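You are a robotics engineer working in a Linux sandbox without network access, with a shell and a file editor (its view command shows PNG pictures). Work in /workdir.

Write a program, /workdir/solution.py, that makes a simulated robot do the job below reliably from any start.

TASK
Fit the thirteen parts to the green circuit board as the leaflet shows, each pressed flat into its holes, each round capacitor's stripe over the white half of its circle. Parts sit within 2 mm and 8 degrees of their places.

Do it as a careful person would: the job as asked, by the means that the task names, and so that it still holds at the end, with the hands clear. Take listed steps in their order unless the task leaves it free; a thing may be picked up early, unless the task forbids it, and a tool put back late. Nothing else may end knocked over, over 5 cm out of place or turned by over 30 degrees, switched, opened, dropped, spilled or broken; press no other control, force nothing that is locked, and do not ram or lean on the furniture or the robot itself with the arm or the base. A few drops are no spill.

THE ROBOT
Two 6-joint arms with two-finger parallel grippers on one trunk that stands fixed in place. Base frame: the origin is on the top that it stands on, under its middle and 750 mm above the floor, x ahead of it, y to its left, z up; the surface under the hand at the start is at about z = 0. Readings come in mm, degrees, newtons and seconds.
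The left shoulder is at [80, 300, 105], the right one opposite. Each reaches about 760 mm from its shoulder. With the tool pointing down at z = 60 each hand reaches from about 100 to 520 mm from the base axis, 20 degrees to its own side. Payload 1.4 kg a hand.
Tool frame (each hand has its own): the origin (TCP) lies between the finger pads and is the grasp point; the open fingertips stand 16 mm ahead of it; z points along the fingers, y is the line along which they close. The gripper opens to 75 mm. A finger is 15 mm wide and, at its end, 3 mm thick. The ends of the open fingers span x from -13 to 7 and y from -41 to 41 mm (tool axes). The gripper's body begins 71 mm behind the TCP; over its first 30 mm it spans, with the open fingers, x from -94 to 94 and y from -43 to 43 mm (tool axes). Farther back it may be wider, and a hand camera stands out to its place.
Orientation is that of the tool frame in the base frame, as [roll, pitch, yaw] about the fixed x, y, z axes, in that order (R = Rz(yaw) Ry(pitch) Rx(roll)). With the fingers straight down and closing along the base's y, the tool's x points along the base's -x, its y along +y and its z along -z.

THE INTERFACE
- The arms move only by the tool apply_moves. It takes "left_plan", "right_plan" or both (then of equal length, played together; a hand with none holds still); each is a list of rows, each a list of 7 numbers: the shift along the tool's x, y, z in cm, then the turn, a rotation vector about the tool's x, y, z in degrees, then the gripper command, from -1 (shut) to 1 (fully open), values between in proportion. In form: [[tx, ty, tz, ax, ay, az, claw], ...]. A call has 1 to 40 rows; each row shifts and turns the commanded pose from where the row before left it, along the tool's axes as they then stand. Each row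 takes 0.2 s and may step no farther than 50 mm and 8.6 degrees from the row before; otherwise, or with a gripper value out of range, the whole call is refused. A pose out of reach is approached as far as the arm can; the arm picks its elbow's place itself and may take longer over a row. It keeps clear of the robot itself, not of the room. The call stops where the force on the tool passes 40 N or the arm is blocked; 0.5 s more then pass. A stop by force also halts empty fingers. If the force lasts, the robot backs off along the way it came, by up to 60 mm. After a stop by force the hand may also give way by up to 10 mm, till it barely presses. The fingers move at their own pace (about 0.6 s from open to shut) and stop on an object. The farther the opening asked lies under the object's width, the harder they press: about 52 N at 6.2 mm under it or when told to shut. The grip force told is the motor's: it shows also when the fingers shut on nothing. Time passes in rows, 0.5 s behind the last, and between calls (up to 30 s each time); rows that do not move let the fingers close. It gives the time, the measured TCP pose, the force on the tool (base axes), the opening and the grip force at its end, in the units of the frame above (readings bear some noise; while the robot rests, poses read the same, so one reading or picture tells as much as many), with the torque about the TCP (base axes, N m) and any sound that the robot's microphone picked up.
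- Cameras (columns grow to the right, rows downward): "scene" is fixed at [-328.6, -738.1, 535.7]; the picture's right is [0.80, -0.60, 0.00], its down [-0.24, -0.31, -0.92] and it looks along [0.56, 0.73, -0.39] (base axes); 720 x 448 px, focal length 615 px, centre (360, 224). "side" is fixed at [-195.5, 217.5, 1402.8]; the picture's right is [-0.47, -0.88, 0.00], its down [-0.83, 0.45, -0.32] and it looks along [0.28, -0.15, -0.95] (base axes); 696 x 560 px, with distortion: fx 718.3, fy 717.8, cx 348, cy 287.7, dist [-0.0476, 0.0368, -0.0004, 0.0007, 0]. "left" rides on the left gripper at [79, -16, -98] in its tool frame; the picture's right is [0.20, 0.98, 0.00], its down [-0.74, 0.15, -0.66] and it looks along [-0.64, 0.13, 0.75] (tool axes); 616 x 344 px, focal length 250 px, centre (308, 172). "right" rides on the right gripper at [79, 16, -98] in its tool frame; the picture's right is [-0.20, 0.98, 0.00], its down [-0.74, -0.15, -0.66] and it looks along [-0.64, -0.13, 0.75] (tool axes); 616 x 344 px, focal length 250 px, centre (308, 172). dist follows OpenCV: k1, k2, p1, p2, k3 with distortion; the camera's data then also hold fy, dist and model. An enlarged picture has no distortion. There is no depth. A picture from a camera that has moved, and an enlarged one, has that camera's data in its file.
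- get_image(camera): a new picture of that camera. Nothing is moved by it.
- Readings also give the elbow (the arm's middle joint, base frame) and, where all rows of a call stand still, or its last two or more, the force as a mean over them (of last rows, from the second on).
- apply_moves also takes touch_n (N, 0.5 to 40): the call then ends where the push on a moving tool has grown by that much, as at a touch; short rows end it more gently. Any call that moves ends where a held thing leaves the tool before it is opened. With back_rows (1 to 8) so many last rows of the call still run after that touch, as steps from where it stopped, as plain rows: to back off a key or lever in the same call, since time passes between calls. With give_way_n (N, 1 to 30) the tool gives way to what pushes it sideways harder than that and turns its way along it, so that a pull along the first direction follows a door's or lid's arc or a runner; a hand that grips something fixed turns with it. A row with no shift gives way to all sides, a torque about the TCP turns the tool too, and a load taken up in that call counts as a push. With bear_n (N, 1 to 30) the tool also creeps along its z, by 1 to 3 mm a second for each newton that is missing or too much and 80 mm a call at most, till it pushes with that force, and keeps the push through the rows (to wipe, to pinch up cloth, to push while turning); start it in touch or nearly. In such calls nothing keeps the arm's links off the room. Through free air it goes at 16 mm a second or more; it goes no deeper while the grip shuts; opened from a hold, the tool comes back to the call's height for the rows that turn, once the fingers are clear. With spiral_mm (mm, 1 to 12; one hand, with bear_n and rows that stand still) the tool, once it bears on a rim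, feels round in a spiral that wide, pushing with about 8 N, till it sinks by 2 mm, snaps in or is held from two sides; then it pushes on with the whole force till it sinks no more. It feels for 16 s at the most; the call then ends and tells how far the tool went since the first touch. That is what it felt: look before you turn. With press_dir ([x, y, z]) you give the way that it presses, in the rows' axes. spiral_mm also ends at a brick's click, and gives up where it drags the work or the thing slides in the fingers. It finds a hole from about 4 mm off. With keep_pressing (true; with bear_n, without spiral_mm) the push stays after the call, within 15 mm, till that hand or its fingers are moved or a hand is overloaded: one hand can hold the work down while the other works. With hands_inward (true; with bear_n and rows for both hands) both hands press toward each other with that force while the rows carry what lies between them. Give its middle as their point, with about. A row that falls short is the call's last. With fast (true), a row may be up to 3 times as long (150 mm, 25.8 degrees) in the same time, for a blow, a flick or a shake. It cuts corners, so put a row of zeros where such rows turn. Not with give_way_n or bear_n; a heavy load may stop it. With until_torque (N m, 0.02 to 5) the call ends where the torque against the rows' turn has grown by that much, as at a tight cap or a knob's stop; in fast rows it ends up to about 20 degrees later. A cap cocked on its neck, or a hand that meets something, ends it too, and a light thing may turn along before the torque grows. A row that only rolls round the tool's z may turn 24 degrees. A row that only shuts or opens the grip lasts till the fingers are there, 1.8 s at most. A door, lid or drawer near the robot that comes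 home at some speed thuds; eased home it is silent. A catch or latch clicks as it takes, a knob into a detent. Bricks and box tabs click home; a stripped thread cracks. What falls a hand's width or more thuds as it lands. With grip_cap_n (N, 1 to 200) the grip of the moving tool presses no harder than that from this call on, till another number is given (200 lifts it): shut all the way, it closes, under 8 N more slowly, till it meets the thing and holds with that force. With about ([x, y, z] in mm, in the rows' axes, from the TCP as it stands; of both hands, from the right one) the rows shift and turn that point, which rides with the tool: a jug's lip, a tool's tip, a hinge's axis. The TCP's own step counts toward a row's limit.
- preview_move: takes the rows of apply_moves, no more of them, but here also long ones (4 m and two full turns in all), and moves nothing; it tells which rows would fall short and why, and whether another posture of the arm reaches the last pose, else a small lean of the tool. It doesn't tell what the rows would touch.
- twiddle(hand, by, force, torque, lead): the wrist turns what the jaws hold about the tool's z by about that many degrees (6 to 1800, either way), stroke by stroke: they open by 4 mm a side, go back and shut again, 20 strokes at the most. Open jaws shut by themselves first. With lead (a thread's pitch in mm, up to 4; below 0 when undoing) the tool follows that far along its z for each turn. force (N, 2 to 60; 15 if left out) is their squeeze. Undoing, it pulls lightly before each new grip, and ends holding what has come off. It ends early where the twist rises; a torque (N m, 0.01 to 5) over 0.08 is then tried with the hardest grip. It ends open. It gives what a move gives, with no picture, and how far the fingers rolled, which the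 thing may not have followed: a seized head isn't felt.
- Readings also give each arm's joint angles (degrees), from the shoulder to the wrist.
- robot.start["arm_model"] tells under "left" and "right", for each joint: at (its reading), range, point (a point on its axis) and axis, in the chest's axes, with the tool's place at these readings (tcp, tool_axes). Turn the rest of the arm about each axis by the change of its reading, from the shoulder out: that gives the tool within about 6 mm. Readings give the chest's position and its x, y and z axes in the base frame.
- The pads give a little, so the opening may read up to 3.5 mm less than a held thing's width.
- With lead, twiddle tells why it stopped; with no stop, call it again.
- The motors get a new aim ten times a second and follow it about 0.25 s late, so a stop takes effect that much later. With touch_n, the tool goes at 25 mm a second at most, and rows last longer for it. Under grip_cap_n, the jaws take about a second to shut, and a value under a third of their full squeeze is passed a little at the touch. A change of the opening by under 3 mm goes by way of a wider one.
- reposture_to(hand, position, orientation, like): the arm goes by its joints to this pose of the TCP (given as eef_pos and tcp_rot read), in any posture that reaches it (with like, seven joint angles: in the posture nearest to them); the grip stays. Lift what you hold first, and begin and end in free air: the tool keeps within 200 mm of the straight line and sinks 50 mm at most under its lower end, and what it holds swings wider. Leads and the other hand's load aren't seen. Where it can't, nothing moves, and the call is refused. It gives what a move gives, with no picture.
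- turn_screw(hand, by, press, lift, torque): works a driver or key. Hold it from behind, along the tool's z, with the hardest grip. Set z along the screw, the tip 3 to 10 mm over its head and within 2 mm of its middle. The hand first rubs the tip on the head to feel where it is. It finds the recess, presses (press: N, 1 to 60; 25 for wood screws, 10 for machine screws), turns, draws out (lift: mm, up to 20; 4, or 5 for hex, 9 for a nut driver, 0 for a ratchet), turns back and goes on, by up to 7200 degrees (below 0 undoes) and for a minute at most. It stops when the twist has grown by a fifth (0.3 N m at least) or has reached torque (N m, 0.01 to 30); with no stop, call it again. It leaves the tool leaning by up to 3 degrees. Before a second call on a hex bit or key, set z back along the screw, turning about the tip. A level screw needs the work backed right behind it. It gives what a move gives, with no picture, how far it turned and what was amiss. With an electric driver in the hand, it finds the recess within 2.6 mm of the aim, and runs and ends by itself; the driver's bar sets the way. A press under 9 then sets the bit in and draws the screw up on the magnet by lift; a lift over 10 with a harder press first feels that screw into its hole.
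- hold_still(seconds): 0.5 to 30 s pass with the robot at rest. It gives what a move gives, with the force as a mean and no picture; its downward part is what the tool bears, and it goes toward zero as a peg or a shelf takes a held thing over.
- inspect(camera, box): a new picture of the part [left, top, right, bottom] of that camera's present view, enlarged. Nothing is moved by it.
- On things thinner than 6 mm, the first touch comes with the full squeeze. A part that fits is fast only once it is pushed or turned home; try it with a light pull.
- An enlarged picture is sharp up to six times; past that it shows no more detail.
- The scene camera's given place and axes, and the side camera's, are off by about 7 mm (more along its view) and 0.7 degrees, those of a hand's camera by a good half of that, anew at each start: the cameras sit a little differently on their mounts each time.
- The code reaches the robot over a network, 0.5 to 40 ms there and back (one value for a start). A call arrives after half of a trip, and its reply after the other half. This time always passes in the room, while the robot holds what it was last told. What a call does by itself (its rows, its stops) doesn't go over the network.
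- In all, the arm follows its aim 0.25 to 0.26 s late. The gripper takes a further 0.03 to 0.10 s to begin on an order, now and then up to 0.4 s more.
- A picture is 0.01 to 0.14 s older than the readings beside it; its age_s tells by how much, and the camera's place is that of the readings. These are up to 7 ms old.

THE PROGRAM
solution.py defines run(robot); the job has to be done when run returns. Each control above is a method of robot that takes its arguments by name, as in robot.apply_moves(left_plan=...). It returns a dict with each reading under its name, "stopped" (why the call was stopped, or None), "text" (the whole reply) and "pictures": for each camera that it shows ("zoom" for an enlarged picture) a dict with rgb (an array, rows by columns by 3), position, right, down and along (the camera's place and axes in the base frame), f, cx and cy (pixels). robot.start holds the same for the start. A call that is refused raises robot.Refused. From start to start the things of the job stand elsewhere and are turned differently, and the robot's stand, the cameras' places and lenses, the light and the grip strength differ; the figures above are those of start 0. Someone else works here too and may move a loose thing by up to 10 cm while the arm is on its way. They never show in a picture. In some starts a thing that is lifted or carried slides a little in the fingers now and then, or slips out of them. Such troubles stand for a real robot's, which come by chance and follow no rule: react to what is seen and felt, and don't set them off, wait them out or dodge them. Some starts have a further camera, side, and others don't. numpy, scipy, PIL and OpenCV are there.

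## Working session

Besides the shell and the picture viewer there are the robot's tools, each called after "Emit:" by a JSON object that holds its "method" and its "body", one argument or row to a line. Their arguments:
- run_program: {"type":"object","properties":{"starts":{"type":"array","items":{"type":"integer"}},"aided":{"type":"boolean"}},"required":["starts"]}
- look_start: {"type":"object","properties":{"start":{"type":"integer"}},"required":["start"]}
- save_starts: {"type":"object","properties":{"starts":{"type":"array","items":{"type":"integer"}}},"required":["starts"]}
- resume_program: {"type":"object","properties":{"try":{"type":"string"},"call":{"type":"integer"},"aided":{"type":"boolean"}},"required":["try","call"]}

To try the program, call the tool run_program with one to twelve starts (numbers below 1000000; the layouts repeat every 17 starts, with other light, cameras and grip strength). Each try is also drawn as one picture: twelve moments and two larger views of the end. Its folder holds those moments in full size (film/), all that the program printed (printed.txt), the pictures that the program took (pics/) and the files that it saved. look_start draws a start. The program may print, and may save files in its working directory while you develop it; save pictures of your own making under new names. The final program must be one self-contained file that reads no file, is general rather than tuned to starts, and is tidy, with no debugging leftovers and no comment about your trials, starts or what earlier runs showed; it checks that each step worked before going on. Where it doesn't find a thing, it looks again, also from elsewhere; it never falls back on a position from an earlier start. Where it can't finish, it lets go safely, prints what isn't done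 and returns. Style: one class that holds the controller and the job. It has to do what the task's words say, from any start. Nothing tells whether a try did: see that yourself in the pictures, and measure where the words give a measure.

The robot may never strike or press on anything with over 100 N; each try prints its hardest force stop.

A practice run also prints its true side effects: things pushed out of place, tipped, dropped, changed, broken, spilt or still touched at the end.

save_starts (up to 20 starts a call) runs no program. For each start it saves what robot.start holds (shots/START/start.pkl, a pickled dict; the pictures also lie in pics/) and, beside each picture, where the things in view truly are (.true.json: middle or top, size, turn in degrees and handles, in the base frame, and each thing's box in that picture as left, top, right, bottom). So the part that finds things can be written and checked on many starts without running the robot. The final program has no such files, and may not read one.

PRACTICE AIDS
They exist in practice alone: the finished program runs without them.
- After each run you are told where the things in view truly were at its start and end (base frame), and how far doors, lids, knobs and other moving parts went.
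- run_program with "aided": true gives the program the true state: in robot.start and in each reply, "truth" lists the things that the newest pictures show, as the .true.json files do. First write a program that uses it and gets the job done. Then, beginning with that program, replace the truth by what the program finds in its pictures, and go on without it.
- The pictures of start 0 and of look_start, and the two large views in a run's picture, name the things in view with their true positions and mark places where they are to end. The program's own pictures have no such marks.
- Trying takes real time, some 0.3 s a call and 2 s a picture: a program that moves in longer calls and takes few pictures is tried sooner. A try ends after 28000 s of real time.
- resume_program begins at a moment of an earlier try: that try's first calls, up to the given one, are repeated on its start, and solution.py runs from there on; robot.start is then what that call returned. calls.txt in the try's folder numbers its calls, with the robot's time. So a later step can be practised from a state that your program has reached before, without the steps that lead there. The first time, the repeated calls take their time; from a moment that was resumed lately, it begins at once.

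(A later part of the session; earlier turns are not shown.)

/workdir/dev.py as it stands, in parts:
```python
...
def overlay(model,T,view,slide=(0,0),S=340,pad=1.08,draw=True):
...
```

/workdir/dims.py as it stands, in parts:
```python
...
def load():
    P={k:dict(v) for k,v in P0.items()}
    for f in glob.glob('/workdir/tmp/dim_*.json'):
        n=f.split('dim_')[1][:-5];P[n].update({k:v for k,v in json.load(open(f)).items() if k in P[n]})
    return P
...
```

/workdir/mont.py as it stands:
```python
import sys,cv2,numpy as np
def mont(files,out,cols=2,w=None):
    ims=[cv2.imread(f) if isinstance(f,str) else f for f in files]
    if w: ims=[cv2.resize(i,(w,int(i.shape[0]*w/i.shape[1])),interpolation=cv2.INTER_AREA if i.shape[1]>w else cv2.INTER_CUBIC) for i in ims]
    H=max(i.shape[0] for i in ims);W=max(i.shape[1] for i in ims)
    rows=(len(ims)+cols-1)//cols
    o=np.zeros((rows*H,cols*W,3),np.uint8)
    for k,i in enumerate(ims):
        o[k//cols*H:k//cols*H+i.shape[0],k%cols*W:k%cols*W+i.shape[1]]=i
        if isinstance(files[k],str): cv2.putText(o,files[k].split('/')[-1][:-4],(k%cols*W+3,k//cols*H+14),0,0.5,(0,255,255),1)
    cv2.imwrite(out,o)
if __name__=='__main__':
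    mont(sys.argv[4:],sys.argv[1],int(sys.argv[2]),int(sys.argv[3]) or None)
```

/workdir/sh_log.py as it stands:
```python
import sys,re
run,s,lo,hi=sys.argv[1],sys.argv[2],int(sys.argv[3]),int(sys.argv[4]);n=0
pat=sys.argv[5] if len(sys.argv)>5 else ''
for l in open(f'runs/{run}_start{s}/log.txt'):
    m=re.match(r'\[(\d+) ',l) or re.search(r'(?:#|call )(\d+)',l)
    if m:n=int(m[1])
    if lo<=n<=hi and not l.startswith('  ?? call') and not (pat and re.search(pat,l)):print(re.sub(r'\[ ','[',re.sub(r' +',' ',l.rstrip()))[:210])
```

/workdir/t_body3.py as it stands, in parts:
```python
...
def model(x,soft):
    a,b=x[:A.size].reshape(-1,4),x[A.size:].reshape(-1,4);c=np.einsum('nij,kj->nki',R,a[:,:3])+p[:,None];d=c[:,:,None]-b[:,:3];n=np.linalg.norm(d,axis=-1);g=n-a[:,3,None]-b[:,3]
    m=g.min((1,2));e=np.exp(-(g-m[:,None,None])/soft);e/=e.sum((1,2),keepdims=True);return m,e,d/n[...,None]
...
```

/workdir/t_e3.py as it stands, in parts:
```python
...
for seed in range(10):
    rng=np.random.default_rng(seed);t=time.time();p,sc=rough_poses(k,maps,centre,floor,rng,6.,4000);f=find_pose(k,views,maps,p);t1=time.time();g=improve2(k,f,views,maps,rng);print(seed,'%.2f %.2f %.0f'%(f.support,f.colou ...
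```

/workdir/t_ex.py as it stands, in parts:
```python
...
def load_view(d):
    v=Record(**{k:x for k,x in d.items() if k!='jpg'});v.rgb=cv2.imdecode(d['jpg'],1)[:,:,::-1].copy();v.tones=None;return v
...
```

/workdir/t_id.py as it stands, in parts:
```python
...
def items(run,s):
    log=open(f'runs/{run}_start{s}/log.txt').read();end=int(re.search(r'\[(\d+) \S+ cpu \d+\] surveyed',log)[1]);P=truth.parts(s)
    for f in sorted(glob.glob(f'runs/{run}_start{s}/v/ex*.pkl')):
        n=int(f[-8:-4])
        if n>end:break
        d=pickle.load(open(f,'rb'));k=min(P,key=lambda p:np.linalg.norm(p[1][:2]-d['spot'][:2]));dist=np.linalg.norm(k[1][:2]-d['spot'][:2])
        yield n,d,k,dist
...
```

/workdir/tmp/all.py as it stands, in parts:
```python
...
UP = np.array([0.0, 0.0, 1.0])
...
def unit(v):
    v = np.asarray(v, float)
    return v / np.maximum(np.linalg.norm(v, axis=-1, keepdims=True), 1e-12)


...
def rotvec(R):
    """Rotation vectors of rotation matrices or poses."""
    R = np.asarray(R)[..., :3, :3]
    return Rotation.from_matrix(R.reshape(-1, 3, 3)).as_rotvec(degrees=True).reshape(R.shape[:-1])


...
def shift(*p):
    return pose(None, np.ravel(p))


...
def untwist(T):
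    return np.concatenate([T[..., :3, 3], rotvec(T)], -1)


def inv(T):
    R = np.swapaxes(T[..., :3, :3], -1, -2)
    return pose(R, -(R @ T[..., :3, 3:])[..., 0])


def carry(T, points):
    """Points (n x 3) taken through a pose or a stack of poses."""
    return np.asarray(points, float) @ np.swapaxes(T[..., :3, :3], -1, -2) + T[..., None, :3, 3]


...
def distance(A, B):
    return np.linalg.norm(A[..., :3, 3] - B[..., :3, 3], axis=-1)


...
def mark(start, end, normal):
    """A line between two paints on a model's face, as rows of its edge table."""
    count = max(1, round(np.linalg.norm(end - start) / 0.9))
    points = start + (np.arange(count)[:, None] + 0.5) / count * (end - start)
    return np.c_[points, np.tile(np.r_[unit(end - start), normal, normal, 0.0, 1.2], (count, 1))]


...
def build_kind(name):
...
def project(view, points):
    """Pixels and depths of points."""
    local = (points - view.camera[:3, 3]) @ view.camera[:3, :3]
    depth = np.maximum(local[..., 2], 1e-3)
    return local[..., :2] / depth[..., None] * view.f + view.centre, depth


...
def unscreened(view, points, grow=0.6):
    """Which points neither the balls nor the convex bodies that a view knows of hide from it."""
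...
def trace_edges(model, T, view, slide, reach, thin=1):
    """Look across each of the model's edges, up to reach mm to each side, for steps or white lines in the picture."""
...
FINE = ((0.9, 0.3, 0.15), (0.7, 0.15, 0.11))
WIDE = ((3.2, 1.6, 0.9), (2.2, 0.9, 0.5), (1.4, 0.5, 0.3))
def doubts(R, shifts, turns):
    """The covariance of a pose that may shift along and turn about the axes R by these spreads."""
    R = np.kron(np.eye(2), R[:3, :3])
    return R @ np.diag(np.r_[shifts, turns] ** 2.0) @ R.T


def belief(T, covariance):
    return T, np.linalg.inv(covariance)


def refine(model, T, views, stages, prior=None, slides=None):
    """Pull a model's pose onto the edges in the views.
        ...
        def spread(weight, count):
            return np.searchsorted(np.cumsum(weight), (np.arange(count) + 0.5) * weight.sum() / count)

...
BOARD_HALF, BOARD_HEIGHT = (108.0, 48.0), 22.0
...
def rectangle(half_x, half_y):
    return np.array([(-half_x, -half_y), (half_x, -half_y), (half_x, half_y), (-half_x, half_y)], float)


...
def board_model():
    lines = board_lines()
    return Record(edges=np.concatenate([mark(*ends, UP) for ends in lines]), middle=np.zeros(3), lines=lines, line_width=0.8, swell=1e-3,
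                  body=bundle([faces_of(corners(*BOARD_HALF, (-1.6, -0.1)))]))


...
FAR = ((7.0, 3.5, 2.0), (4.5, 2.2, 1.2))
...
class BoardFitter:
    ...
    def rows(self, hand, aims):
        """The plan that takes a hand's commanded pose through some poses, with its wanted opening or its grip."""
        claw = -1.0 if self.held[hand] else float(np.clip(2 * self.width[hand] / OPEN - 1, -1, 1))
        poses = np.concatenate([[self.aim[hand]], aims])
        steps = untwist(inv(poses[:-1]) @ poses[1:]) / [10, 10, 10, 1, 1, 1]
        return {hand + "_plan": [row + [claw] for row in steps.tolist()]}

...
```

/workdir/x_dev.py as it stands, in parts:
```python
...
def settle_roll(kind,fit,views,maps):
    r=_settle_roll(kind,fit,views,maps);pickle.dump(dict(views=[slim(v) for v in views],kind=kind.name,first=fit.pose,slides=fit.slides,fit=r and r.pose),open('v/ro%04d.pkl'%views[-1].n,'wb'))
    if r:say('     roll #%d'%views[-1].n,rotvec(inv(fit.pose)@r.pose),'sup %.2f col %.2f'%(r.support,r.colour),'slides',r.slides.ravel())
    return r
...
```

```bash
cd /workdir && export OMP_NUM_THREADS=1 && cat src/d_fit.py; cat t_ex.py | head -20
```

```text
# ---------------------------------------------------------------- fitting a model to pictures

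def project(view, points):
    """Pixels and depths of points."""
    local = (points - view.camera[:3, 3]) @ view.camera[:3, :3]
    depth = np.maximum(local[..., 2], 1e-3)
    return local[..., :2] / depth[..., None] * view.f + view.centre, depth


def sample(image, pixels):
    pixels = pixels.astype(np.float32)
    return cv2.remap(image, pixels[..., 0], pixels[..., 1], cv2.INTER_LINEAR, borderMode=cv2.BORDER_REPLICATE)


def in_picture(view, pixels, border=2):
    return ((pixels >= border) & (pixels <= np.array(view.rgb.shape[1::-1]) - 1 - border)).all(-1)


def tones(view):
    """The picture as brightness and two colour differences, evened out for its exposure."""
    if view.tones is None:
        root = np.sqrt(view.rgb.astype(np.float32) + 8)
        mix = np.array([[0.3, 0.5, 0.2], [1.0, -1.0, 0.0], [0.5, 0.5, -1.0]], np.float32)
        view.tones = cv2.GaussianBlur(cv2.transform(root / np.median(root[::8, ::8]), mix), (0, 0), 0.9)
    return view.tones


def seen_edges(model, eye):
    """Points, directions and weights of the edges that show from an eye, in the model's frame."""
    e = model.edges
    ray = eye - e[:, :3]
    one, two = (ray * e[:, 6:9]).sum(1) > 0, (ray * e[:, 9:12]).sum(1) > 0
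    weight = np.where(one != two, e[:, 12], e[:, 13] * one)
    k = np.flatnonzero(weight)
    k = k[~hidden(model.body, e[k, :3], eye, -0.05)]
    return e[k, :3], e[k, 3:6], weight[k] * np.linalg.norm(np.cross(e[k, 3:6], unit(ray[k])), axis=1)


def seen_spots(model, eye):
    """Points, seen areas and paints of the face spots that show from an eye."""
    s = model.spots
    facing = (unit(eye - s[:, :3]) * s[:, 3:6]).sum(1)
    k = np.flatnonzero(facing > 0.15)
    k = k[~hidden(model.body, s[k, :3], eye, -0.05)]
    return s[k, :3], s[k, 6] * facing[k], s[k, 7].astype(int)


def unscreened(view, points, grow=0.6):
    """Which points neither the balls nor the convex bodies that a view knows of hide from it."""
    eye = view.camera[:3, 3]
    balls = view.balls[:, :3] - eye
    along = np.clip(unit(points - eye) @ balls.T, 0, np.linalg.norm(points - eye, axis=1)[:, None])
    clear = ((balls ** 2).sum(1) - along ** 2 > view.balls[:, 3] ** 2).all(1)
    for frame, pack in view.screens:
        back = inv(frame)
        clear[clear] = ~hidden(pack, carry(back, points[clear]), carry(back, [eye])[0], grow)
    return clear


def screened(view, screens):
    """A view with some more bodies that hide things in it."""
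    return Record(**{**vars(view), "tones": tones(view), "screens": view.screens + list(screens)})


def trace_edges(model, T, view, slide, reach, thin=1):
    """Look across each of the model's edges, up to reach mm to each side, for steps or white lines in the picture."""
    points, along, weight = (a[::thin] for a in seen_edges(model, carry(inv(T), [view.camera[:3, 3]])[0]))
    points, along = carry(T, points) + view.camera[:3, :2] @ slide, along @ T[:3, :3].T
    pixels, depth = project(view, points)
    keep = in_picture(view, pixels, 4) & unscreened(view, points)
    if keep.sum() < 6:
        return None
    points, along, weight, pixels, depth = (a[keep] for a in (points, along, weight * thin, pixels, depth))
    across = unit(np.cross(along, points - view.camera[:3, 3]))
    scale = (view.f / depth)[:, None]
    normal = unit(across @ view.camera[:3, :2])
    gain = np.linalg.norm(across @ view.camera[:3, :2], axis=1)
    step = max(reach / 16, 0.7 / scale.mean())
    offsets = step * np.arange(-np.ceil(reach / step) - 2, np.ceil(reach / step) + 3)
    line = pixels[:, None] + (normal * scale)[:, None] * offsets[:, None]
    side = (normal[:, ::-1] * [1, -1] * scale * 0.35)[:, None]
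    rows = [sample(tones(view), line + k * side) for k in (-1, 0, 1)]
    mean = (rows[0] + rows[1] + rows[2]) / 3
    if model.line_width:
        lag = max(1, round(max(model.line_width, 2 / scale.mean()) / step))
        light = np.pad(mean[..., 0] + mean[..., 1], ((0, 0), (lag - 1, lag - 1)), "edge")
        one, two = light[:, lag:-lag] - light[:, :-2 * lag], light[:, lag:-lag] - light[:, 2 * lag:]
        slope = np.maximum(np.minimum(one + two, 5 * np.minimum(one, two)), 0) / 6
    else:
        rise = ((mean[:, 2:] - mean[:, :-2]) ** 2).sum(-1)
        stray = ((rows[2] - rows[0])[:, 1:-1] ** 2).sum(-1) * (step / 0.35) ** 2
        slope = np.sqrt(np.maximum(rise - stray, 0)) / min(1.0, 2 * step * scale.mean() / 3)
    before, peak, after = slope[:, :-2], slope[:, 1:-1], slope[:, 2:]
    strength = np.where((peak > before) & (peak >= after), peak ** 2 / (peak ** 2 + EDGE_STEP ** 2), 0)
    best = np.argsort(-strength, axis=1)[:, :6]
    before, peak, after, strength = (np.take_along_axis(a, best, 1) for a in (before, peak, after, strength))
    offset = offsets[2:-2][best] + step * np.clip((before - after) / (2 * (before + after - 2 * peak) - 1e-9), -0.5, 0.5)
    return Record(points=points, across=across / gain[:, None], weight=weight, offset=offset, strength=strength, pixels=pixels)


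EDGE_STEP = 0.035
FINE = ((0.9, 0.3, 0.15), (0.7, 0.15, 0.11))
WIDE = ((3.2, 1.6, 0.9), (2.2, 0.9, 0.5), (1.4, 0.5, 0.3))


def doubts(R, shifts, turns):
    """The covariance of a pose that may shift along and turn about the axes R by these spreads."""
    R = np.kron(np.eye(2), R[:3, :3])
    return R @ np.diag(np.r_[shifts, turns] ** 2.0) @ R.T


def belief(T, covariance):
    return T, np.linalg.inv(covariance)


def refine(model, T, views, stages, prior=None, slides=None):
    """Pull a model's pose onto the edges in the views.

    Each stage is (reach, first spread, last spread) in mm. The prior is a pose with an information matrix for
    shifts of the model's middle and turns about it. Each view may slide sideways by its own doubt, and the model
    may swell by some percent, as its seen size tells little about its distance.
    """
    slides = np.zeros((len(views), 2)) if slides is None else slides.copy()
    x = np.zeros(7 + slides.size)
    hold = np.repeat([1 / v.doubt ** 2 for v in views], 2)
    for reach, first, last in stages:
        centre = carry(T, [model.middle])[0]
        rows, traces = [], []
        for k, view in enumerate(views):
            trace = trace_edges(model, T, view, slides[k], reach, 2 if reach > 1.5 else 1)
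            if trace:
                J = np.zeros((len(trace.points), len(x)))
                J[:, :3], J[:, 3:6] = trace.across, np.radians(np.cross(trace.points - centre, trace.across))
                J[:, 6 + 2 * k:8 + 2 * k] = trace.across @ view.camera[:3, :2]
                J[:, -1] = (trace.across * (trace.points - centre)).sum(1) / 100
                rows.append(J)
                traces.append(trace)
        if not traces:
            return None
        J = np.concatenate(rows)
        weight, offset, strength = (np.concatenate([getattr(t, n) for t in traces]) for n in ("weight", "offset", "strength"))
        base, pull = np.diag(np.r_[[1e-3] * 3, [3e-4] * 3, hold, model.swell ** -2]), np.r_[np.zeros(6), -hold * slides.ravel(), 0]
        if prior:
            wanted = np.r_[carry(prior[0], [model.middle])[0] - centre, rotvec(prior[0] @ inv(T))]
            base[:6, :6] += prior[1]
            pull[:6] = prior[1] @ wanted
        x[:-1] = 0
        for spread in np.geomspace(first, last, 4):
            match = strength * np.exp(-0.5 * ((offset - (J @ x)[:, None]) / spread) ** 2)
            match *= (weight / (match.sum(1) + 0.3) / (4 * spread ** 2))[:, None]
            information = base + (J.T * match.sum(1)) @ J
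            x = np.linalg.solve(information, pull + J.T @ (match * offset).sum(1))
        T = shift(centre + x[:3]) @ turn(x[3:6]) @ shift(-centre) @ T
        slides += x[6:-1].reshape(-1, 2)
    support = (strength * np.exp(-0.5 * ((offset - (J @ x)[:, None]) / max(last, 0.16)) ** 2)).max(1)
    return Record(pose=T, slides=slides, swell=x[-1], support=support @ weight / weight.sum(), length=weight.sum(),
                  evidence=(support - 0.36) @ weight, spread=np.linalg.inv(information)[:6, :6])
from dev import *
def load_view(d):
    v=Record(**{k:x for k,x in d.items() if k!='jpg'});v.rgb=cv2.imdecode(d['jpg'],1)[:,:,::-1].copy();v.tones=None;return v
if __name__=='__main__':
    ims=[]
    for f in sorted(glob.glob(sys.argv[1]+'/v/ex*.pkl'))[:8]:
        d=pickle.load(open(f,'rb'))
        for x in d['views']:
            v=load_view(x);im=v.rgb[:,:,::-1].copy();p=project(v,np.r_[d['spot'][:2],d['floor']+10])[0]
            cv2.circle(im,tuple(p.astype(int).tolist()),4,(0,0,255),1);cv2.putText(im,f[-10:-4]+' '+v.hand+' '+d['kinds'][0]+' '+str(v.white.round(2)),(5,20),0,.6,(0,0,255),2);ims.append(cv2.resize(im,None,fx=.55,fy=.55))
    cv2.imwrite('tmp/a.png',np.vstack([np.hstack(ims[i:i+4]) for i in range(0,len(ims)-3,4)]))
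```

```bash
cd /workdir && export OMP_NUM_THREADS=1 && cat > t_bo.py <<'E'
from dev import *
from t_ex import load_view
M=board_model();ims=[]
for f in sorted(glob.glob(f'runs/{sys.argv[1]}_start*/v/bo*.pkl')):
    d=pickle.load(open(f,'rb'));v=load_view(d['view']);v.screens=d['screens'];B=d['board'];fits=[]
    for st in (WIDE,FAR+WIDE):
        fits.append(refine(M,B,[v],st+FINE,belief(B,doubts(B,(2.5,2.5,2.5),(.3,.3,.4)))))
    e=unit(v.camera[:3,3]-B[:3,3]);tag=f.split('start')[1].replace('/v/bo',':')[:-4]
    print(tag,len(d['args']),'el %.0f d %.0f'%(np.degrees(np.arcsin(e[2])),distance(v.camera,B)),[x and ('%.2f %.0f'%(x.support,x.length),untwist(inv(B)@x.pose)[:3].round(1).tolist()) for x in fits[:1]])
    if len(ims)<9 and hash(tag)%3==0:
        im=v.rgb[:,:,::-1].copy();x=fits[0]
        if x:
            p=carry(x.pose,M.edges[::2,:3]);ok=unscreened(v,p)
            for u in project(v,p[ok])[0]:cv2.circle(im,tuple(u.round().astype(int).tolist()),1,(0,0,255),-1)
        cv2.putText(im,tag,(3,14),0,.5,(0,255,255),1);ims.append(cv2.resize(im,(462,258)))
mont(ims,'tmp/a.png',3)
E
python3 t_bo.py 027
```

```text
51:1169 0 el 79 d 217 [('0.88 23', [-0.3, -0.9, 0.0])]
51:1316 0 el 53 d 185 [None]
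51:1319 0 el 64 d 197 [None]
51:1325 0 el 73 d 225 [None]
51:1335 0 el 59 d 225 [None]
51:1341 0 el 53 d 236 [('0.91 26', [0.0, 0.3, -0.2])]
51:1344 0 el 67 d 218 [None]
52:1365 0 el 75 d 184 [('0.90 35', [0.0, -0.2, 0.1])]
52:1374 0 el 76 d 133 [('0.94 35', [-0.1, 0.6, 0.6])]
53:1477 0 el 34 d 289 [('0.83 37', [0.6, 0.6, -0.1])]
53:1515 0 el 63 d 162 [('0.86 26', [0.5, -0.5, -0.4])]
54:1389 0 el 69 d 196 [None]
54:1396 0 el 58 d 214 [('0.80 35', [0.0, -0.1, 0.5])]
54:1402 0 el 70 d 208 [None]
54:1408 0 el 59 d 239 [('0.80 14', [0.1, 0.1, 0.3])]
55:1411 0 el 38 d 246 [None]
56:1326 2 el 71 d 137 [('0.46 72', [0.1, -0.9, -0.4])]
56:1343 2 el 72 d 137 [('0.48 70', [0.2, -0.9, -0.6])]
56:1372 2 el 69 d 130 [('0.48 65', [1.1, -0.6, -0.1])]
56:1749 0 el 63 d 192 [None]
56:1764 0 el 64 d 227 [('0.84 26', [0.0, 0.1, -0.0])]
56:1786 0 el 56 d 250 [None]
57:1575 0 el 68 d 200 [('0.87 11', [-0.2, 0.0, 0.8])]
57:1995 0 el 68 d 213 [None]
58:1475 0 el 57 d 216 [('0.91 32', [0.8, 0.6, 0.5])]
59:1715 0 el 74 d 221 [None]
59:1721 0 el 55 d 250 [None]
60:1271 0 el 59 d 224 [None]
61:1429 0 el 86 d 222 [('0.87 27', [-0.4, -0.0, 1.2])]
61:1554 0 el 71 d 241 [None]
61:1573 0 el 60 d 227 [('0.79 22', [0.1, -0.0, 0.2])]
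61:1610 0 el 73 d 185 [('0.71 15', [0.2, 0.6, 0.1])]
62:1922 0 el 50 d 218 [('0.83 37', [-0.9, -1.0, -0.6])]
62:1931 0 el 82 d 193 [None]
62:1938 0 el 59 d 208 [('0.92 16', [-0.0, -0.8, 0.1])]
62:1944 0 el 74 d 195 [None]
```

View /workdir/tmp/a.png

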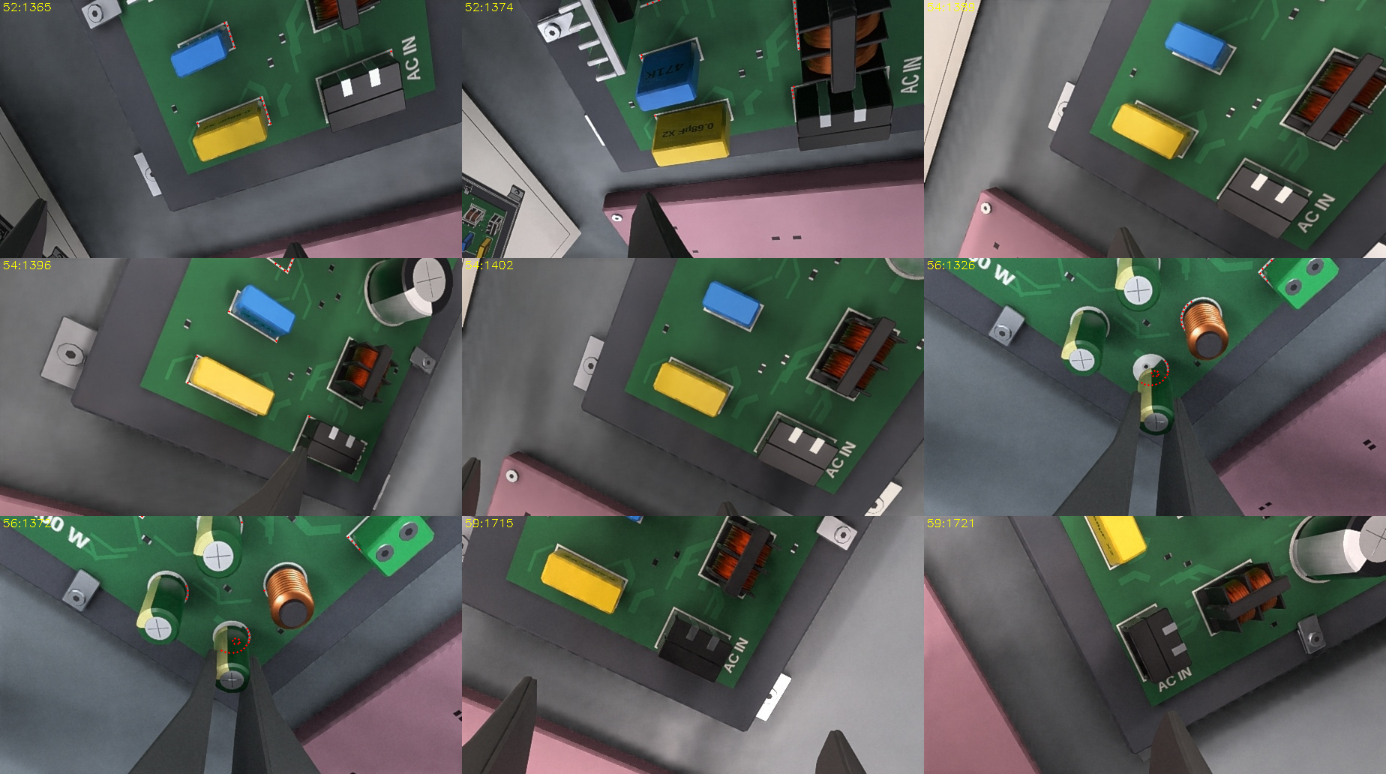

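```bash
cd /workdir && export OMP_NUM_THREADS=1 && sed -n 1,104p src/b_shapes.py | grep -n "def \|Record" ; sed -n '/^def piece/,/^def mark/p;/^def build_model/,$p' src/b_shapes.py; sed -n '/^def follow_part/,/^def [a-z]*(/p' src/e_search.py | head -60; sed -n '/^def settle_roll/,/^def /p;/^def polish/,/^def /p;/^def convincing/,/^def /p' src/e_search.py; sed -n '/^def fixture_blocks/,/^def /p' src/j_bench.py
```

```text
9:def corners(x, y, z):
15:def bevelled(x, y, z, bevel):
21:def lathe(profile, at=(0, 0, 0), axis=2, sides=32):
28:def faces_of(points):
33:def bundle(bodies):
35:    return Record(planes=np.concatenate(bodies).astype(np.float32), first=np.cumsum([0] + [len(b) for b in bodies[:-1]]))
38:def hidden(pack, points, eye, grow):
51:def piece(points, paint, outline=1.0, crease=0.4, hides=True):
53:    return Record(points=np.asarray(points, float), paint=paint, outline=outline, crease=crease, hides=hides)
56:def pins(*places):
61:def mark(start, end, normal):
68:def build_model(pieces, marks=(), spacing=0.9):
102:    return Record(edges=edges[edges[:, 12] + edges[:, 13] > 0], spots=spots, middle=middle, sketches=None, line_width=0.0, swell=1.2,
def piece(points, paint, outline=1.0, crease=0.4, hides=True):
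    """A convex piece of a model. Its outline and its creases count by these weights."""
    return Record(points=np.asarray(points, float), paint=paint, outline=outline, crease=crease, hides=hides)


def pins(*places):
    profile = [(0.1, -PIN_LENGTH), (PIN_RADIUS, 1.2 - PIN_LENGTH), (PIN_RADIUS, 0.0)]
    return [piece(lathe(profile, (x, y, 0), sides=8), "metal", 1.6, 0.0, False) for x, y in places]


def mark(start, end, normal):
def build_model(pieces, marks=(), spacing=0.9):
    """Sample points on the edges and the faces of the pieces.

    An edge row holds a point, a direction, the two faces' normals, and its weights as outline and as crease.
    A spot row holds a point, a normal, an area and a paint.
    """
    edges, spots = list(marks), []
    rng = np.random.default_rng(0)
    for p in pieces:
        hull = ConvexHull(p.points)
        normals = hull.equations[:, :3]
        one, corner = np.divmod(np.arange(hull.neighbors.size), 3)
        two = hull.neighbors.ravel()
        fold = (normals[one] * normals[two]).sum(1)
        keep = (one < two) & (fold < 0.9995)
        one, two, corner, fold = one[keep], two[keep], corner[keep], fold[keep]
        start = p.points[hull.simplices[one, (corner + 1) % 3]]
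        along = p.points[hull.simplices[one, (corner + 2) % 3]] - start
        length = np.linalg.norm(along, axis=1)
        count = np.maximum(1, np.round(length / spacing)).astype(int)
        k = np.repeat(np.arange(len(count)), count)
        t = (np.arange(len(k)) - (np.cumsum(count) - count)[k] + 0.5) / count[k]
        share = np.minimum(length / count, 2 * spacing)[k] * (length[k] > 0.35)
        edges.append(np.c_[start[k] + t[:, None] * along[k], unit(along)[k], normals[one[k]], normals[two[k]],
                           share * p.outline, share * p.crease * (fold[k] < 0.85)])
        triangles = p.points[hull.simplices]
        area = np.linalg.norm(np.cross(triangles[:, 1] - triangles[:, 0], triangles[:, 2] - triangles[:, 0]), axis=1) / 2
        count = int(np.ceil(area.sum() / 4))
        k = np.searchsorted(np.cumsum(area), (np.arange(count) + 0.5) * area.sum() / count)
        places = np.einsum("nc,ncd->nd", rng.dirichlet(np.ones(3), count), triangles[k])
        spots.append(np.c_[places, normals[k], np.full(count, area.sum() / count), np.full(count, PAINTS.index(p.paint))])
    edges, spots = np.concatenate(edges), np.concatenate(spots)
    cloud = np.concatenate([p.points for p in pieces])
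    middle = (cloud.min(0) + cloud.max(0)) / 2
    return Record(edges=edges[edges[:, 12] + edges[:, 13] > 0], spots=spots, middle=middle, sketches=None, line_width=0.0, swell=1.2,
                  radius=np.linalg.norm(cloud - middle, axis=1).max(),
                  body=bundle([faces_of(p.points) for p in pieces if p.hides]))
def follow_part(kind, view, P, covariance, search):
    """The best fit of a part in one view, near a pose P that is known with a covariance."""
    model, prior = kind.model, belief(P, covariance)
    maps = [cue_maps(view, carry(P, [model.middle])[0], model.radius + search + 3)]
    slid = shift(view.camera[:3, :2] @ best_slide(model, P, view, maps[0], search / 3)) @ P
    starts = ((P, FINE[:1] + FINE), (P, WIDE + FINE), (slid, WIDE[1:] + FINE))
    fits = [polish(model, T, [view], maps, stages, prior, np.zeros((1, 2))) for T, stages in starts]
    for fit in filter(None, fits):
        change = np.r_[(carry(fit.pose, [model.middle]) - carry(P, [model.middle]))[0], rotvec(fit.pose @ inv(P))]
        fit.score -= 0.5 * change @ prior[1] @ change
    return best_fit(fits)
def polish(model, T, views, maps, stages, prior=None, slides=None):
    if slides is None:
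        slides = np.array([best_slide(model, T, view, cues, view.doubt) for view, cues in zip(views, maps)])
    fit = refine(model, T, views, stages, prior, slides)
    if fit:
        total, seen = paint_score(model, fit, maps)
        fit.colour, fit.score = total / seen, fit.evidence + PAINT_WORTH * total
    return fit


def best_fit(fits):
def settle_roll(kind, fit, views, maps):
    """Try a round part's fit at every roll about its axis, and keep the best."""
    covariance = doubts(fit.pose, (0.5, 0.5, 0.5), (2, 2, 15))
    poses = fit.pose @ pose(axis_rot(2, np.arange(0, 360 / len(kind.symmetries), 15)))
    return best_fit(polish(kind.model, T, views, maps, FINE[:1] + FINE, belief(T, covariance), fit.slides) for T in poses)


def convincing(fit, least=0.44):
def convincing(fit, least=0.44):
    """Whether a fit shows a part that was expected there."""
    return bool(fit) and fit.support + 0.2 * max(fit.colour, 0) > least


def follow_part(kind, view, P, covariance, search):
def fixture_blocks(board):
    """The two foam plates beside the board, its holder, and the four tabs that fix that to the bench."""
    base = board @ shift(0, 0, -board[2, 3])
    plates = [block(base @ shift(u, 0, 0), 83, 94, (0, 14)) for u in (-245, 245)]
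    tabs = [block(base @ shift(u, v, 0), 13, 7, (0, 2.5)) for u, v in rectangle(109, 70)]
    return plates + [block(base, 123.5, 63.5, (0, board[2, 3]))] + tabs


def bench_cells(board):
```

```bash
cd /workdir && export OMP_NUM_THREADS=1 && cat > t_ol.py <<'E'
from dev import *
from t_ex import load_view
M=board_model();rows=[]
O=Record(edges=np.concatenate([mark(np.r_[a,0],np.r_[b,0],UP) for a,b in zip(rectangle(*BOARD_HALF),np.roll(rectangle(*BOARD_HALF),-1,0))]),middle=np.zeros(3),line_width=0,body=M.body)
for s in range(51,63):
    ck=pickle.load(open(sorted(glob.glob(f'runs/027_start{s}/v/ck*.pkl'))[-1],'rb'));B=ck['board']
    for f in sorted(glob.glob(f'runs/027_start{s}/v/me*.pkl'))[:6]:
        for x in pickle.load(open(f,'rb'))['views']:
            v=load_view(x);t=trace_edges(O,B,v,np.zeros(2),2.0)
            if not t:continue
            p=carry(inv(B),t.points);eye=carry(inv(B),[v.camera[:3,3]])[0];ac=t.across@B[:3,:3]
            for ax in (0,1):
                for sg in(-1,1):
                    k=np.abs(p[:,ax]*sg-BOARD_HALF[ax])<.01
                    if k.sum()>20:
                        ray=unit(eye-p[k]).mean(0);o=t.offset[k,0]*np.sign(ac[k,ax]*sg)
                        rows.append((ax,sg,ray[ax]*sg,ray[2],np.median(o),np.median(t.strength[k,0]),np.median(t.strength[k,1])))
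R=np.array(rows)
for ax in(0,1):
  for sg in(-1,1):
    for lo,hi in((-1,-.3),(-.3,0),(0,.3),(.3,1)):
        k=(R[:,0]==ax)&(R[:,1]==sg)&(R[:,2]>lo)&(R[:,2]<=hi)
        if k.sum():print(ax,sg,lo,hi,k.sum(),'offset',np.percentile(R[k,4],[10,50,90]),'expected side',(1.6*R[k,2]).mean().round(2),'strength',np.median(R[k,5:],0))
E
python3 t_ol.py
```

```text
0 -1 -1 -0.3 36 offset [-0.1   0.05  0.19] expected side -0.81 strength [0.96 0.1 ]
0 -1 -0.3 0 20 offset [-0.02  0.06  0.15] expected side -0.27 strength [0.97 0.19]
0 -1 0 0.3 26 offset [0.02 0.08 0.16] expected side 0.23 strength [0.98 0.38]
0 -1 0.3 1 10 offset [0.04 0.12 0.23] expected side 0.65 strength [0.99 0.98]
0 1 -1 -0.3 19 offset [-0.03  0.1   0.16] expected side -0.8 strength [0.97 0.15]
0 1 -0.3 0 12 offset [0.03 0.15 0.2 ] expected side -0.27 strength [0.98 0.24]
0 1 0 0.3 14 offset [0.06 0.16 0.24] expected side 0.27 strength [0.98 0.62]
0 1 0.3 1 6 offset [0.07 0.11 0.21] expected side 0.67 strength [0.99 0.99]
1 -1 -1 -0.3 33 offset [0.01 0.1  0.16] expected side -0.72 strength [0.97 0.2 ]
1 -1 -0.3 0 41 offset [-0.01  0.11  0.18] expected side -0.26 strength [0.98 0.2 ]
1 -1 0 0.3 22 offset [0.07 0.13 0.21] expected side 0.15 strength [0.98 0.47]
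1 -1 0.3 1 12 offset [0.08 0.16 0.23] expected side 0.78 strength [0.99 0.98]
1 1 -1 -0.3 75 offset [-0.03  0.03  0.11] expected side -0.81 strength [0.97 0.07]
1 1 -0.3 0 48 offset [-0.01  0.06  0.16] expected side -0.26 strength [0.98 0.12]
1 1 0 0.3 12 offset [0.06 0.15 0.24] expected side 0.19 strength [0.98 0.17]
1 1 0.3 1 3 offset [0.14 0.26 0.28] expected side 0.61 strength [0.98 0.98]
```

```bash
cd /workdir && export OMP_NUM_THREADS=1 && cat > t_ro2.py <<'E'
from dev import *
from t_ex import load_view
k=build_kind('coil');ims=[]
for s in map(int,sys.argv[2:]):
    ds=[pickle.load(open(f,'rb')) for f in sorted(glob.glob(f'runs/{sys.argv[1]}_start{s}/v/ro*.pkl'))];d=[x for x in ds if x['kind']=='coil'][-1]
    vs=[load_view(x) for x in d['views']];f=refine(k.model,d['fit'],vs,FINE,None,d['slides'])
    e=unit(carry(inv(f.pose),[vs[1].camera[:3,3]])[0]);print(s,'eye',e,'dist %.0f f %.0f'%(distance(vs[1].camera,f.pose),vs[1].f),'sup %.2f'%f.support,'refit',rotvec(inv(d['fit'])@f.pose))
    for dr in(False,True):
        im=overlay(k.model,f.pose,vs[1],f.slides[1],S=230,pad=1.0,draw=dr);cv2.putText(im,str(s),(3,14),0,.5,(0,255,255),1);ims.append(im)
mont(ims,'tmp/a.png',6)
E
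python3 t_ro2.py 027 51 52 53 54 55 56 57 58 59 60 61 62; grep -A12 "========= coil" runs/027_start52/log.txt | head -3; python3 sh_log.py 027 52 715 761 'trail|land'
```

```text
51 eye [ 0.04  0.47 -0.88] dist 149 f 800 sup 0.71 refit [-0.08  0.   -1.11]
52 eye [ 0.12  0.66 -0.74] dist 154 f 832 sup 0.80 refit [-0.04  0.02  6.3 ]
53 eye [ 0.32  0.49 -0.81] dist 153 f 804 sup 0.74 refit [-0.18 -0.06 -1.05]
54 eye [-0.55 -0.37 -0.75] dist 162 f 827 sup 0.73 refit [-0.03 -0.    0.04]
55 eye [ 0.42  0.3  -0.86] dist 152 f 830 sup 0.69 refit [0.06 0.08 0.08]
56 eye [-0.07  0.52 -0.85] dist 157 f 810 sup 0.78 refit [0.11 0.22 0.81]
57 eye [ 0.76  0.11 -0.64] dist 154 f 807 sup 0.81 refit [ 0.01 -0.03  0.16]
58 eye [-0.02  0.82 -0.58] dist 162 f 837 sup 0.76 refit [-0.06  0.03  1.43]
59 eye [-0.24 -0.76 -0.6 ] dist 149 f 791 sup 0.81 refit [ 0.01 -0.04  0.59]
60 eye [ 0.5  -0.15 -0.85] dist 162 f 797 sup 0.71 refit [0.03 0.17 0.15]
61 eye [ 0.45  0.21 -0.87] dist 160 f 778 sup 0.72 refit [-0.19  0.9   0.23]
62 eye [-0.63 -0.06 -0.77] dist 171 f 817 sup 0.69 refit [ 0.01 -0.09 -0.61]
[686 871s cpu 77] ========= coil
   plan right cost 4.9 at [ 151. -215.    6.] up [-0.33 -0.94 -0.02] tip [0.6 1.9 5.2] lean 29 open 27
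[686 871s cpu 79] pick
 #719 fit [0.02 0.05 0. 0.31 -0.08 2.66] sup 0.82 col 0.78 len 93 swell -0.1
 roll #723 [0. -0. 175.4] sup 0.79 col 0.86 slides [-0. 0. -1.77 -2.42]
 PRESENTED turn [-0.65 0.12 166.98]
[723 928s cpu 81] insert left tip [-1.4 0.1 11.9] z [-0.17 0.01 -0.99]
 #728 fit [-0.03 0.04 -0.01 -0.06 1. -0.47] sup 0.78 col 0.86 len 93 swell -0.8
 #730 fit [-0.05 0.03 -0.03 0.3 -0.76 1.79] sup 0.75 col 0.86 len 94 swell -0.3
 lookouts 70 [0.6 0.58 0.57]
 #733 fit [-0. 0.05 0. -0.75 -0.12 -4.37] sup 0.78 col 0.84 len 94 swell -0.4
 #734 board right [1.04 2.19 -0.06 0.45 -0.18 -0.02] sup 0.83 len 405 dist 370
 #734 fit [0.07 -0.19 0.03 -0.42 -0.51 -0.46] sup 0.71 col 0.72 len 72 swell 0.6
 across depth -0.11 side 0.05 turn [-0.1 0.61 0. ]
 #745 fit [0.03 0.02 0.03 -0. 0.68 -0.03] sup 0.75 col 0.85 len 93 swell -0.5
 #746 fit [0.08 -0.02 0.02 0.5 -1.59 -1.59] sup 0.73 col 0.75 len 72 swell 0.9
 across depth 0.04 side 0.05 turn [-0.34 0.7 0. ]
 line_up calls 12 miss 0.28 way 3.9 bias [-0.03 -0.19 -0.21 -0.15 -0.38 0.17]
 !! call 747 heard snap
 press 5.0 kin [-0.3 0.47 0.23 -0.3 -0.21 -0.49] F [0.9, -0.2, 6.5]
 press 14.0 kin [-0.56 0.61 0.38 -0.35 -0.17 -0.51] F [0.1, -1.2, 16.0]
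[752 970s cpu 85] measure
 #758 board right [0.83 1.6 1.65 0.29 0.04 -0.09] sup 0.83 len 425 dist 285
 #761 board right [-0.19 -0.08 1.03 -0.17 0.26 0.1 ] sup 0.81 len 314 dist 238
 MEASURED coil [-0. 0.16 0.46 0.33 -0.64 -0. ]
[761 981s cpu 86] done coil
[761 981s cpu 86] ========= choke
 plan left cost 0.0 at [238. 441. 15.] up [-0. 0. 1.] tip [-4. 0. 7.5] lean 0 open 32
[761 981s cpu 86] pick
```

View /workdir/tmp/a.png

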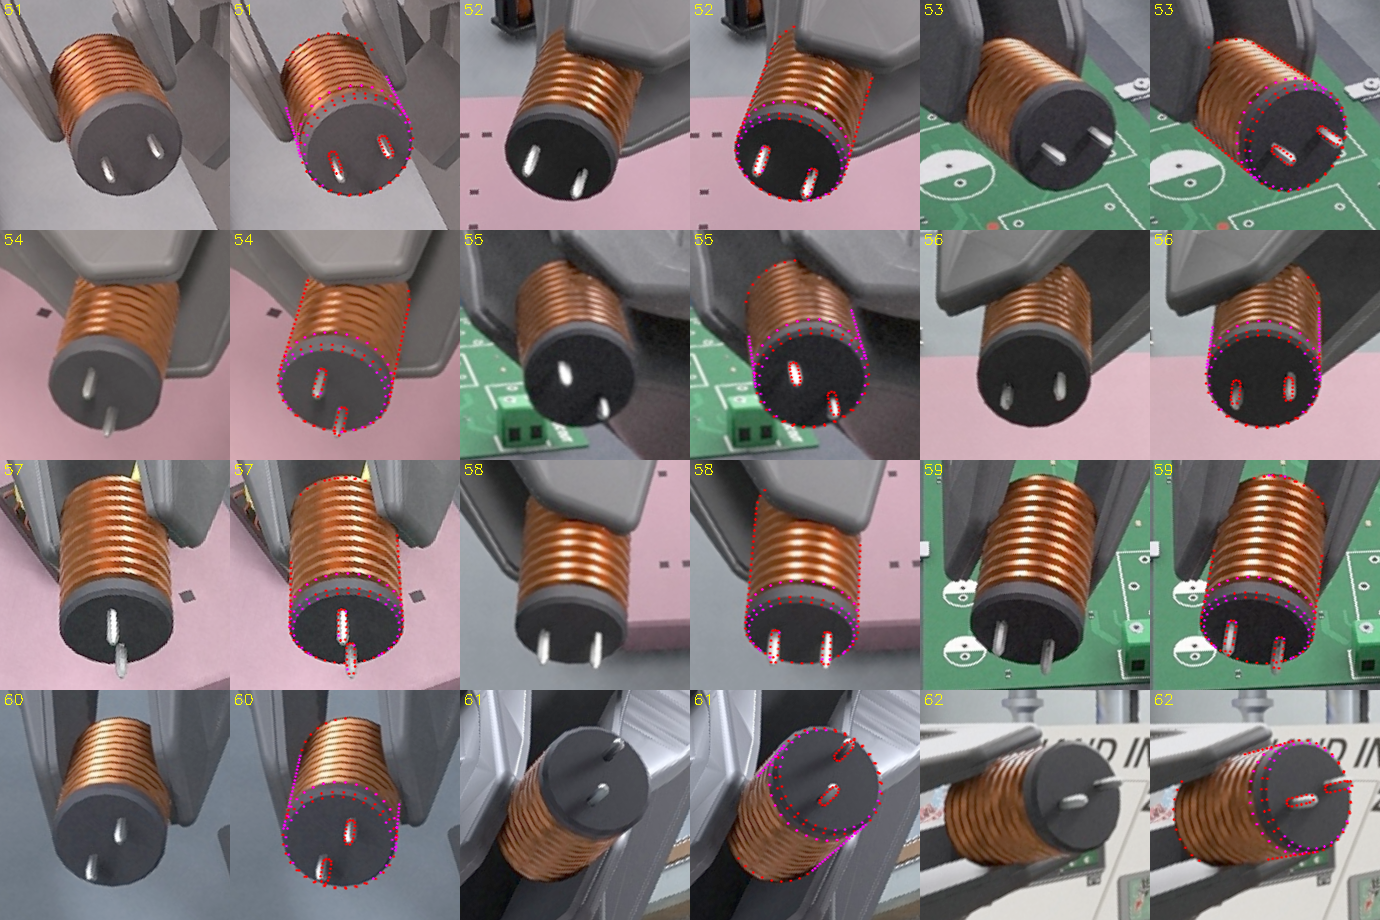

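```bash
cd /workdir && export OMP_NUM_THREADS=1 && sed -n '/^def mark/,/^def /p' src/b_shapes.py; head -8 src/b_shapes.py; cat > t_ro3.py <<'E'
from dev import *
from t_ex import load_view
K={n:build_kind(n) for n in ('coil','small capacitor','large capacitor')};ims=[]
def pin_model(k):
    return Record(edges=np.concatenate([mark(t*(1,1,0.1),t*(1,1,0.95),-UP) for t in k.tips]),middle=np.zeros(3),line_width=1.0,swell=1e-3,body=k.model.body)
ERR=dict(zip(range(51,63),(2,6,6,1,3,7,1,5,6,6,0,6)))
for name,k in K.items():
  M=pin_model(k);print(name)
  for s in range(51,63):
    ds=[pickle.load(open(f,'rb')) for f in sorted(glob.glob(f'runs/027_start{s}/v/ro*.pkl'))];ds=[x for x in ds if x['kind']==name and x['views'][1]['doubt']>2]
    for d in ds[-1:] if name=='coil' else ds:
        vs=[load_view(x) for x in d['views']];P=d['fit'];vs[1].doubt=.4
        T=shift(vs[1].camera[:3,:2]@d['slides'][1])@P
        f=refine(M,T,vs[1:],((1.2,.6,.3),(1.0,.3,.15)),belief(T,doubts(T,(.01,.01,.01),(.01,.01,12))))
        e=unit(carry(inv(P),[vs[1].camera[:3,3]])[0])
        if name=='coil' or abs(e[0])>1.2*abs(e[1]):print(s,'eye',e,'err',ERR[s] if name=='coil' else '',f and 'sup %.2f len %.1f roll %.1f sd %.1f'%(f.support,f.length,rotvec(inv(T)@f.pose)[2],np.sqrt(T[:3,2]@f.spread[3:,3:]@T[:3,2])),f and f.slides)
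E
python3 t_ro3.py
```

```text
def mark(start, end, normal):
    """A line between two paints on a model's face, as rows of its edge table."""
    count = max(1, round(np.linalg.norm(end - start) / 0.9))
    points = start + (np.arange(count)[:, None] + 0.5) / count * (end - start)
    return np.c_[points, np.tile(np.r_[unit(end - start), normal, normal, 0.0, 1.2], (count, 1))]


def build_model(pieces, marks=(), spacing=0.9):


# ---------------------------------------------------------------- shapes

PAINTS = ("dark", "metal", "light", "yellow", "blue", "green", "cream", "copper", "red")
PIN_LENGTH, PIN_RADIUS = 4.7, 0.48


coil
51 eye [ 0.05  0.47 -0.88] err 2 sup 0.83 len 4.7 roll 1.6 sd 10.7 [[-0.04  0.15]]
52 eye [ 0.04  0.67 -0.74] err 6 sup 0.83 len 6.5 roll -0.8 sd 11.6 [[0.04 0.07]]
53 eye [ 0.33  0.48 -0.81] err 6 sup 0.96 len 5.6 roll 3.4 sd 4.1 [[0.12 0.  ]]
54 eye [-0.55 -0.37 -0.75] err 1 sup 0.75 len 6.5 roll 1.3 sd 3.2 [[-0.03  0.04]]
55 eye [ 0.41  0.3  -0.86] err 3 sup 0.95 len 4.9 roll 0.4 sd 3.5 [[0.01 0.02]]
56 eye [-0.08  0.52 -0.85] err 7 sup 0.84 len 5.1 roll 1.4 sd 10.1 [[-0.08  0.14]]
57 eye [ 0.76  0.11 -0.64] err 1 sup 0.80 len 7.3 roll 0.7 sd 2.5 [[0.02 0.05]]
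58 eye [-0.04  0.81 -0.58] err 5 sup 0.92 len 7.9 roll 1.0 sd 11.2 [[0.06 0.04]]
59 eye [-0.23 -0.76 -0.6 ] err 6 sup 0.79 len 7.7 roll -1.0 sd 7.0 [[0.02 0.02]]
60 eye [ 0.49 -0.15 -0.86] err 6 sup 0.85 len 5.2 roll 5.6 sd 3.1 [[-0.28  0.15]]
61 eye [ 0.44  0.21 -0.87] err 0 sup 0.30 len 4.8 roll -2.3 sd 4.7 [[ 0.25 -0.02]]
62 eye [-0.63 -0.06 -0.77] err 6 sup 0.67 len 6.1 roll -6.4 sd 2.9 [[0.45 0.14]]
small capacitor
51 eye [-0.72 -0.23 -0.66] err  sup 0.97 len 7.2 roll 0.0 sd 2.9 [[0.02 0.02]]
51 eye [-0.74 -0.04 -0.67] err  sup 0.93 len 7.1 roll 1.2 sd 2.8 [[ 0.03 -0.07]]
51 eye [-0.61  0.02 -0.79] err  sup 0.95 len 5.9 roll 0.0 sd 3.0 [[0.04 0.07]]
52 eye [-0.45 -0.13 -0.88] err  sup 0.92 len 4.5 roll -0.2 sd 3.7 [[-0.17  0.14]]
53 eye [-0.69 -0.07 -0.72] err  sup 0.74 len 6.7 roll 0.6 sd 3.2 [[0.06 0.16]]
53 eye [-0.59  0.07 -0.81] err  sup 0.88 len 5.7 roll -1.1 sd 3.2 [[-0.12  0.03]]
54 eye [ 0.61 -0.13 -0.78] err  sup 0.96 len 6.1 roll 0.3 sd 3.1 [[-0.    0.01]]
54 eye [ 0.59 -0.02 -0.81] err  sup 0.97 len 5.7 roll 0.3 sd 3.0 [[-0.   -0.03]]
55 eye [ 0.78 -0.14 -0.61] err  sup 0.61 len 7.7 roll -5.0 sd 3.7 [[0.07 0.12]]
56 eye [ 0.83 -0.15 -0.54] err  sup 0.81 len 8.2 roll 1.4 sd 2.7 [[-0.02  0.06]]
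56 eye [ 0.57  0.1  -0.82] err  sup 0.97 len 5.6 roll -0.2 sd 3.2 [[0.03 0.03]]
57 eye [-0.77  0.24 -0.59] err  sup 0.95 len 7.8 roll 0.4 sd 2.8 [[-0.   -0.01]]
57 eye [ 0.5  -0.18 -0.84] err  sup 0.41 len 5.2 roll 0.2 sd 4.8 [[ 0.24 -0.05]]
57 eye [-0.69 -0.21 -0.69] err  sup 0.71 len 7.0 roll -0.4 sd 3.4 [[0.03 0.06]]
58 eye [-0.6  -0.08 -0.8 ] err  sup 0.87 len 5.9 roll -0.8 sd 3.1 [[-0.15  0.05]]
58 eye [-0.72  0.13 -0.68] err  sup 0.92 len 7.1 roll -0.5 sd 2.8 [[-0.02 -0.02]]
60 eye [-0.51 -0.06 -0.86] err  sup 0.84 len 5.2 roll -0.9 sd 3.2 [[-0.04  0.11]]
60 eye [-0.62  0.35 -0.7 ] err  sup 0.86 len 7.0 roll 1.6 sd 3.4 [[0.03 0.02]]
61 eye [-0.5  -0.32 -0.8 ] err  sup 0.91 len 5.6 roll -3.6 sd 3.9 [[0.04 0.09]]
62 eye [ 0.76 -0.29 -0.58] err  sup 0.60 len 7.9 roll -0.2 sd 3.7 [[0.01 0.01]]
large capacitor
51 eye [ 0.61 -0.37 -0.7 ] err  sup 0.94 len 7.1 roll -1.2 sd 1.7 [[0.07 0.06]]
52 eye [ 0.83  0.09 -0.55] err  sup 0.87 len 8.1 roll -1.3 sd 1.4 [[0.02 0.02]]
53 eye [ 0.78 -0.28 -0.57] err  sup 0.93 len 8.0 roll 0.3 sd 1.3 [[-0.04  0.11]]
54 eye [ 0.65  0.06 -0.76] err  sup 0.90 len 6.3 roll -1.4 sd 1.5 [[-0.01  0.09]]
55 eye [-0.62 -0.17 -0.77] err  sup 0.93 len 6.2 roll -0.7 sd 1.6 [[0.24 0.11]]
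56 eye [ 0.64  0.   -0.77] err  sup 0.96 len 6.3 roll 0.8 sd 1.5 [[0.04 0.05]]
58 eye [ 0.6  -0.05 -0.8 ] err  sup 0.96 len 5.9 roll -0.2 sd 1.6 [[0.03 0.04]]
59 eye [ 0.59 -0.04 -0.81] err  sup 0.90 len 5.7 roll -5.0 sd 1.7 [[-0.02 -0.02]]
60 eye [ 0.79 -0.16 -0.59] err  sup 0.76 len 8.0 roll -0.5 sd 1.4 [[0.04 0.03]]
62 eye [ 0.76 -0.34 -0.55] err  sup 0.93 len 8.1 roll -1.5 sd 1.5 [[0.02 0.03]]
```

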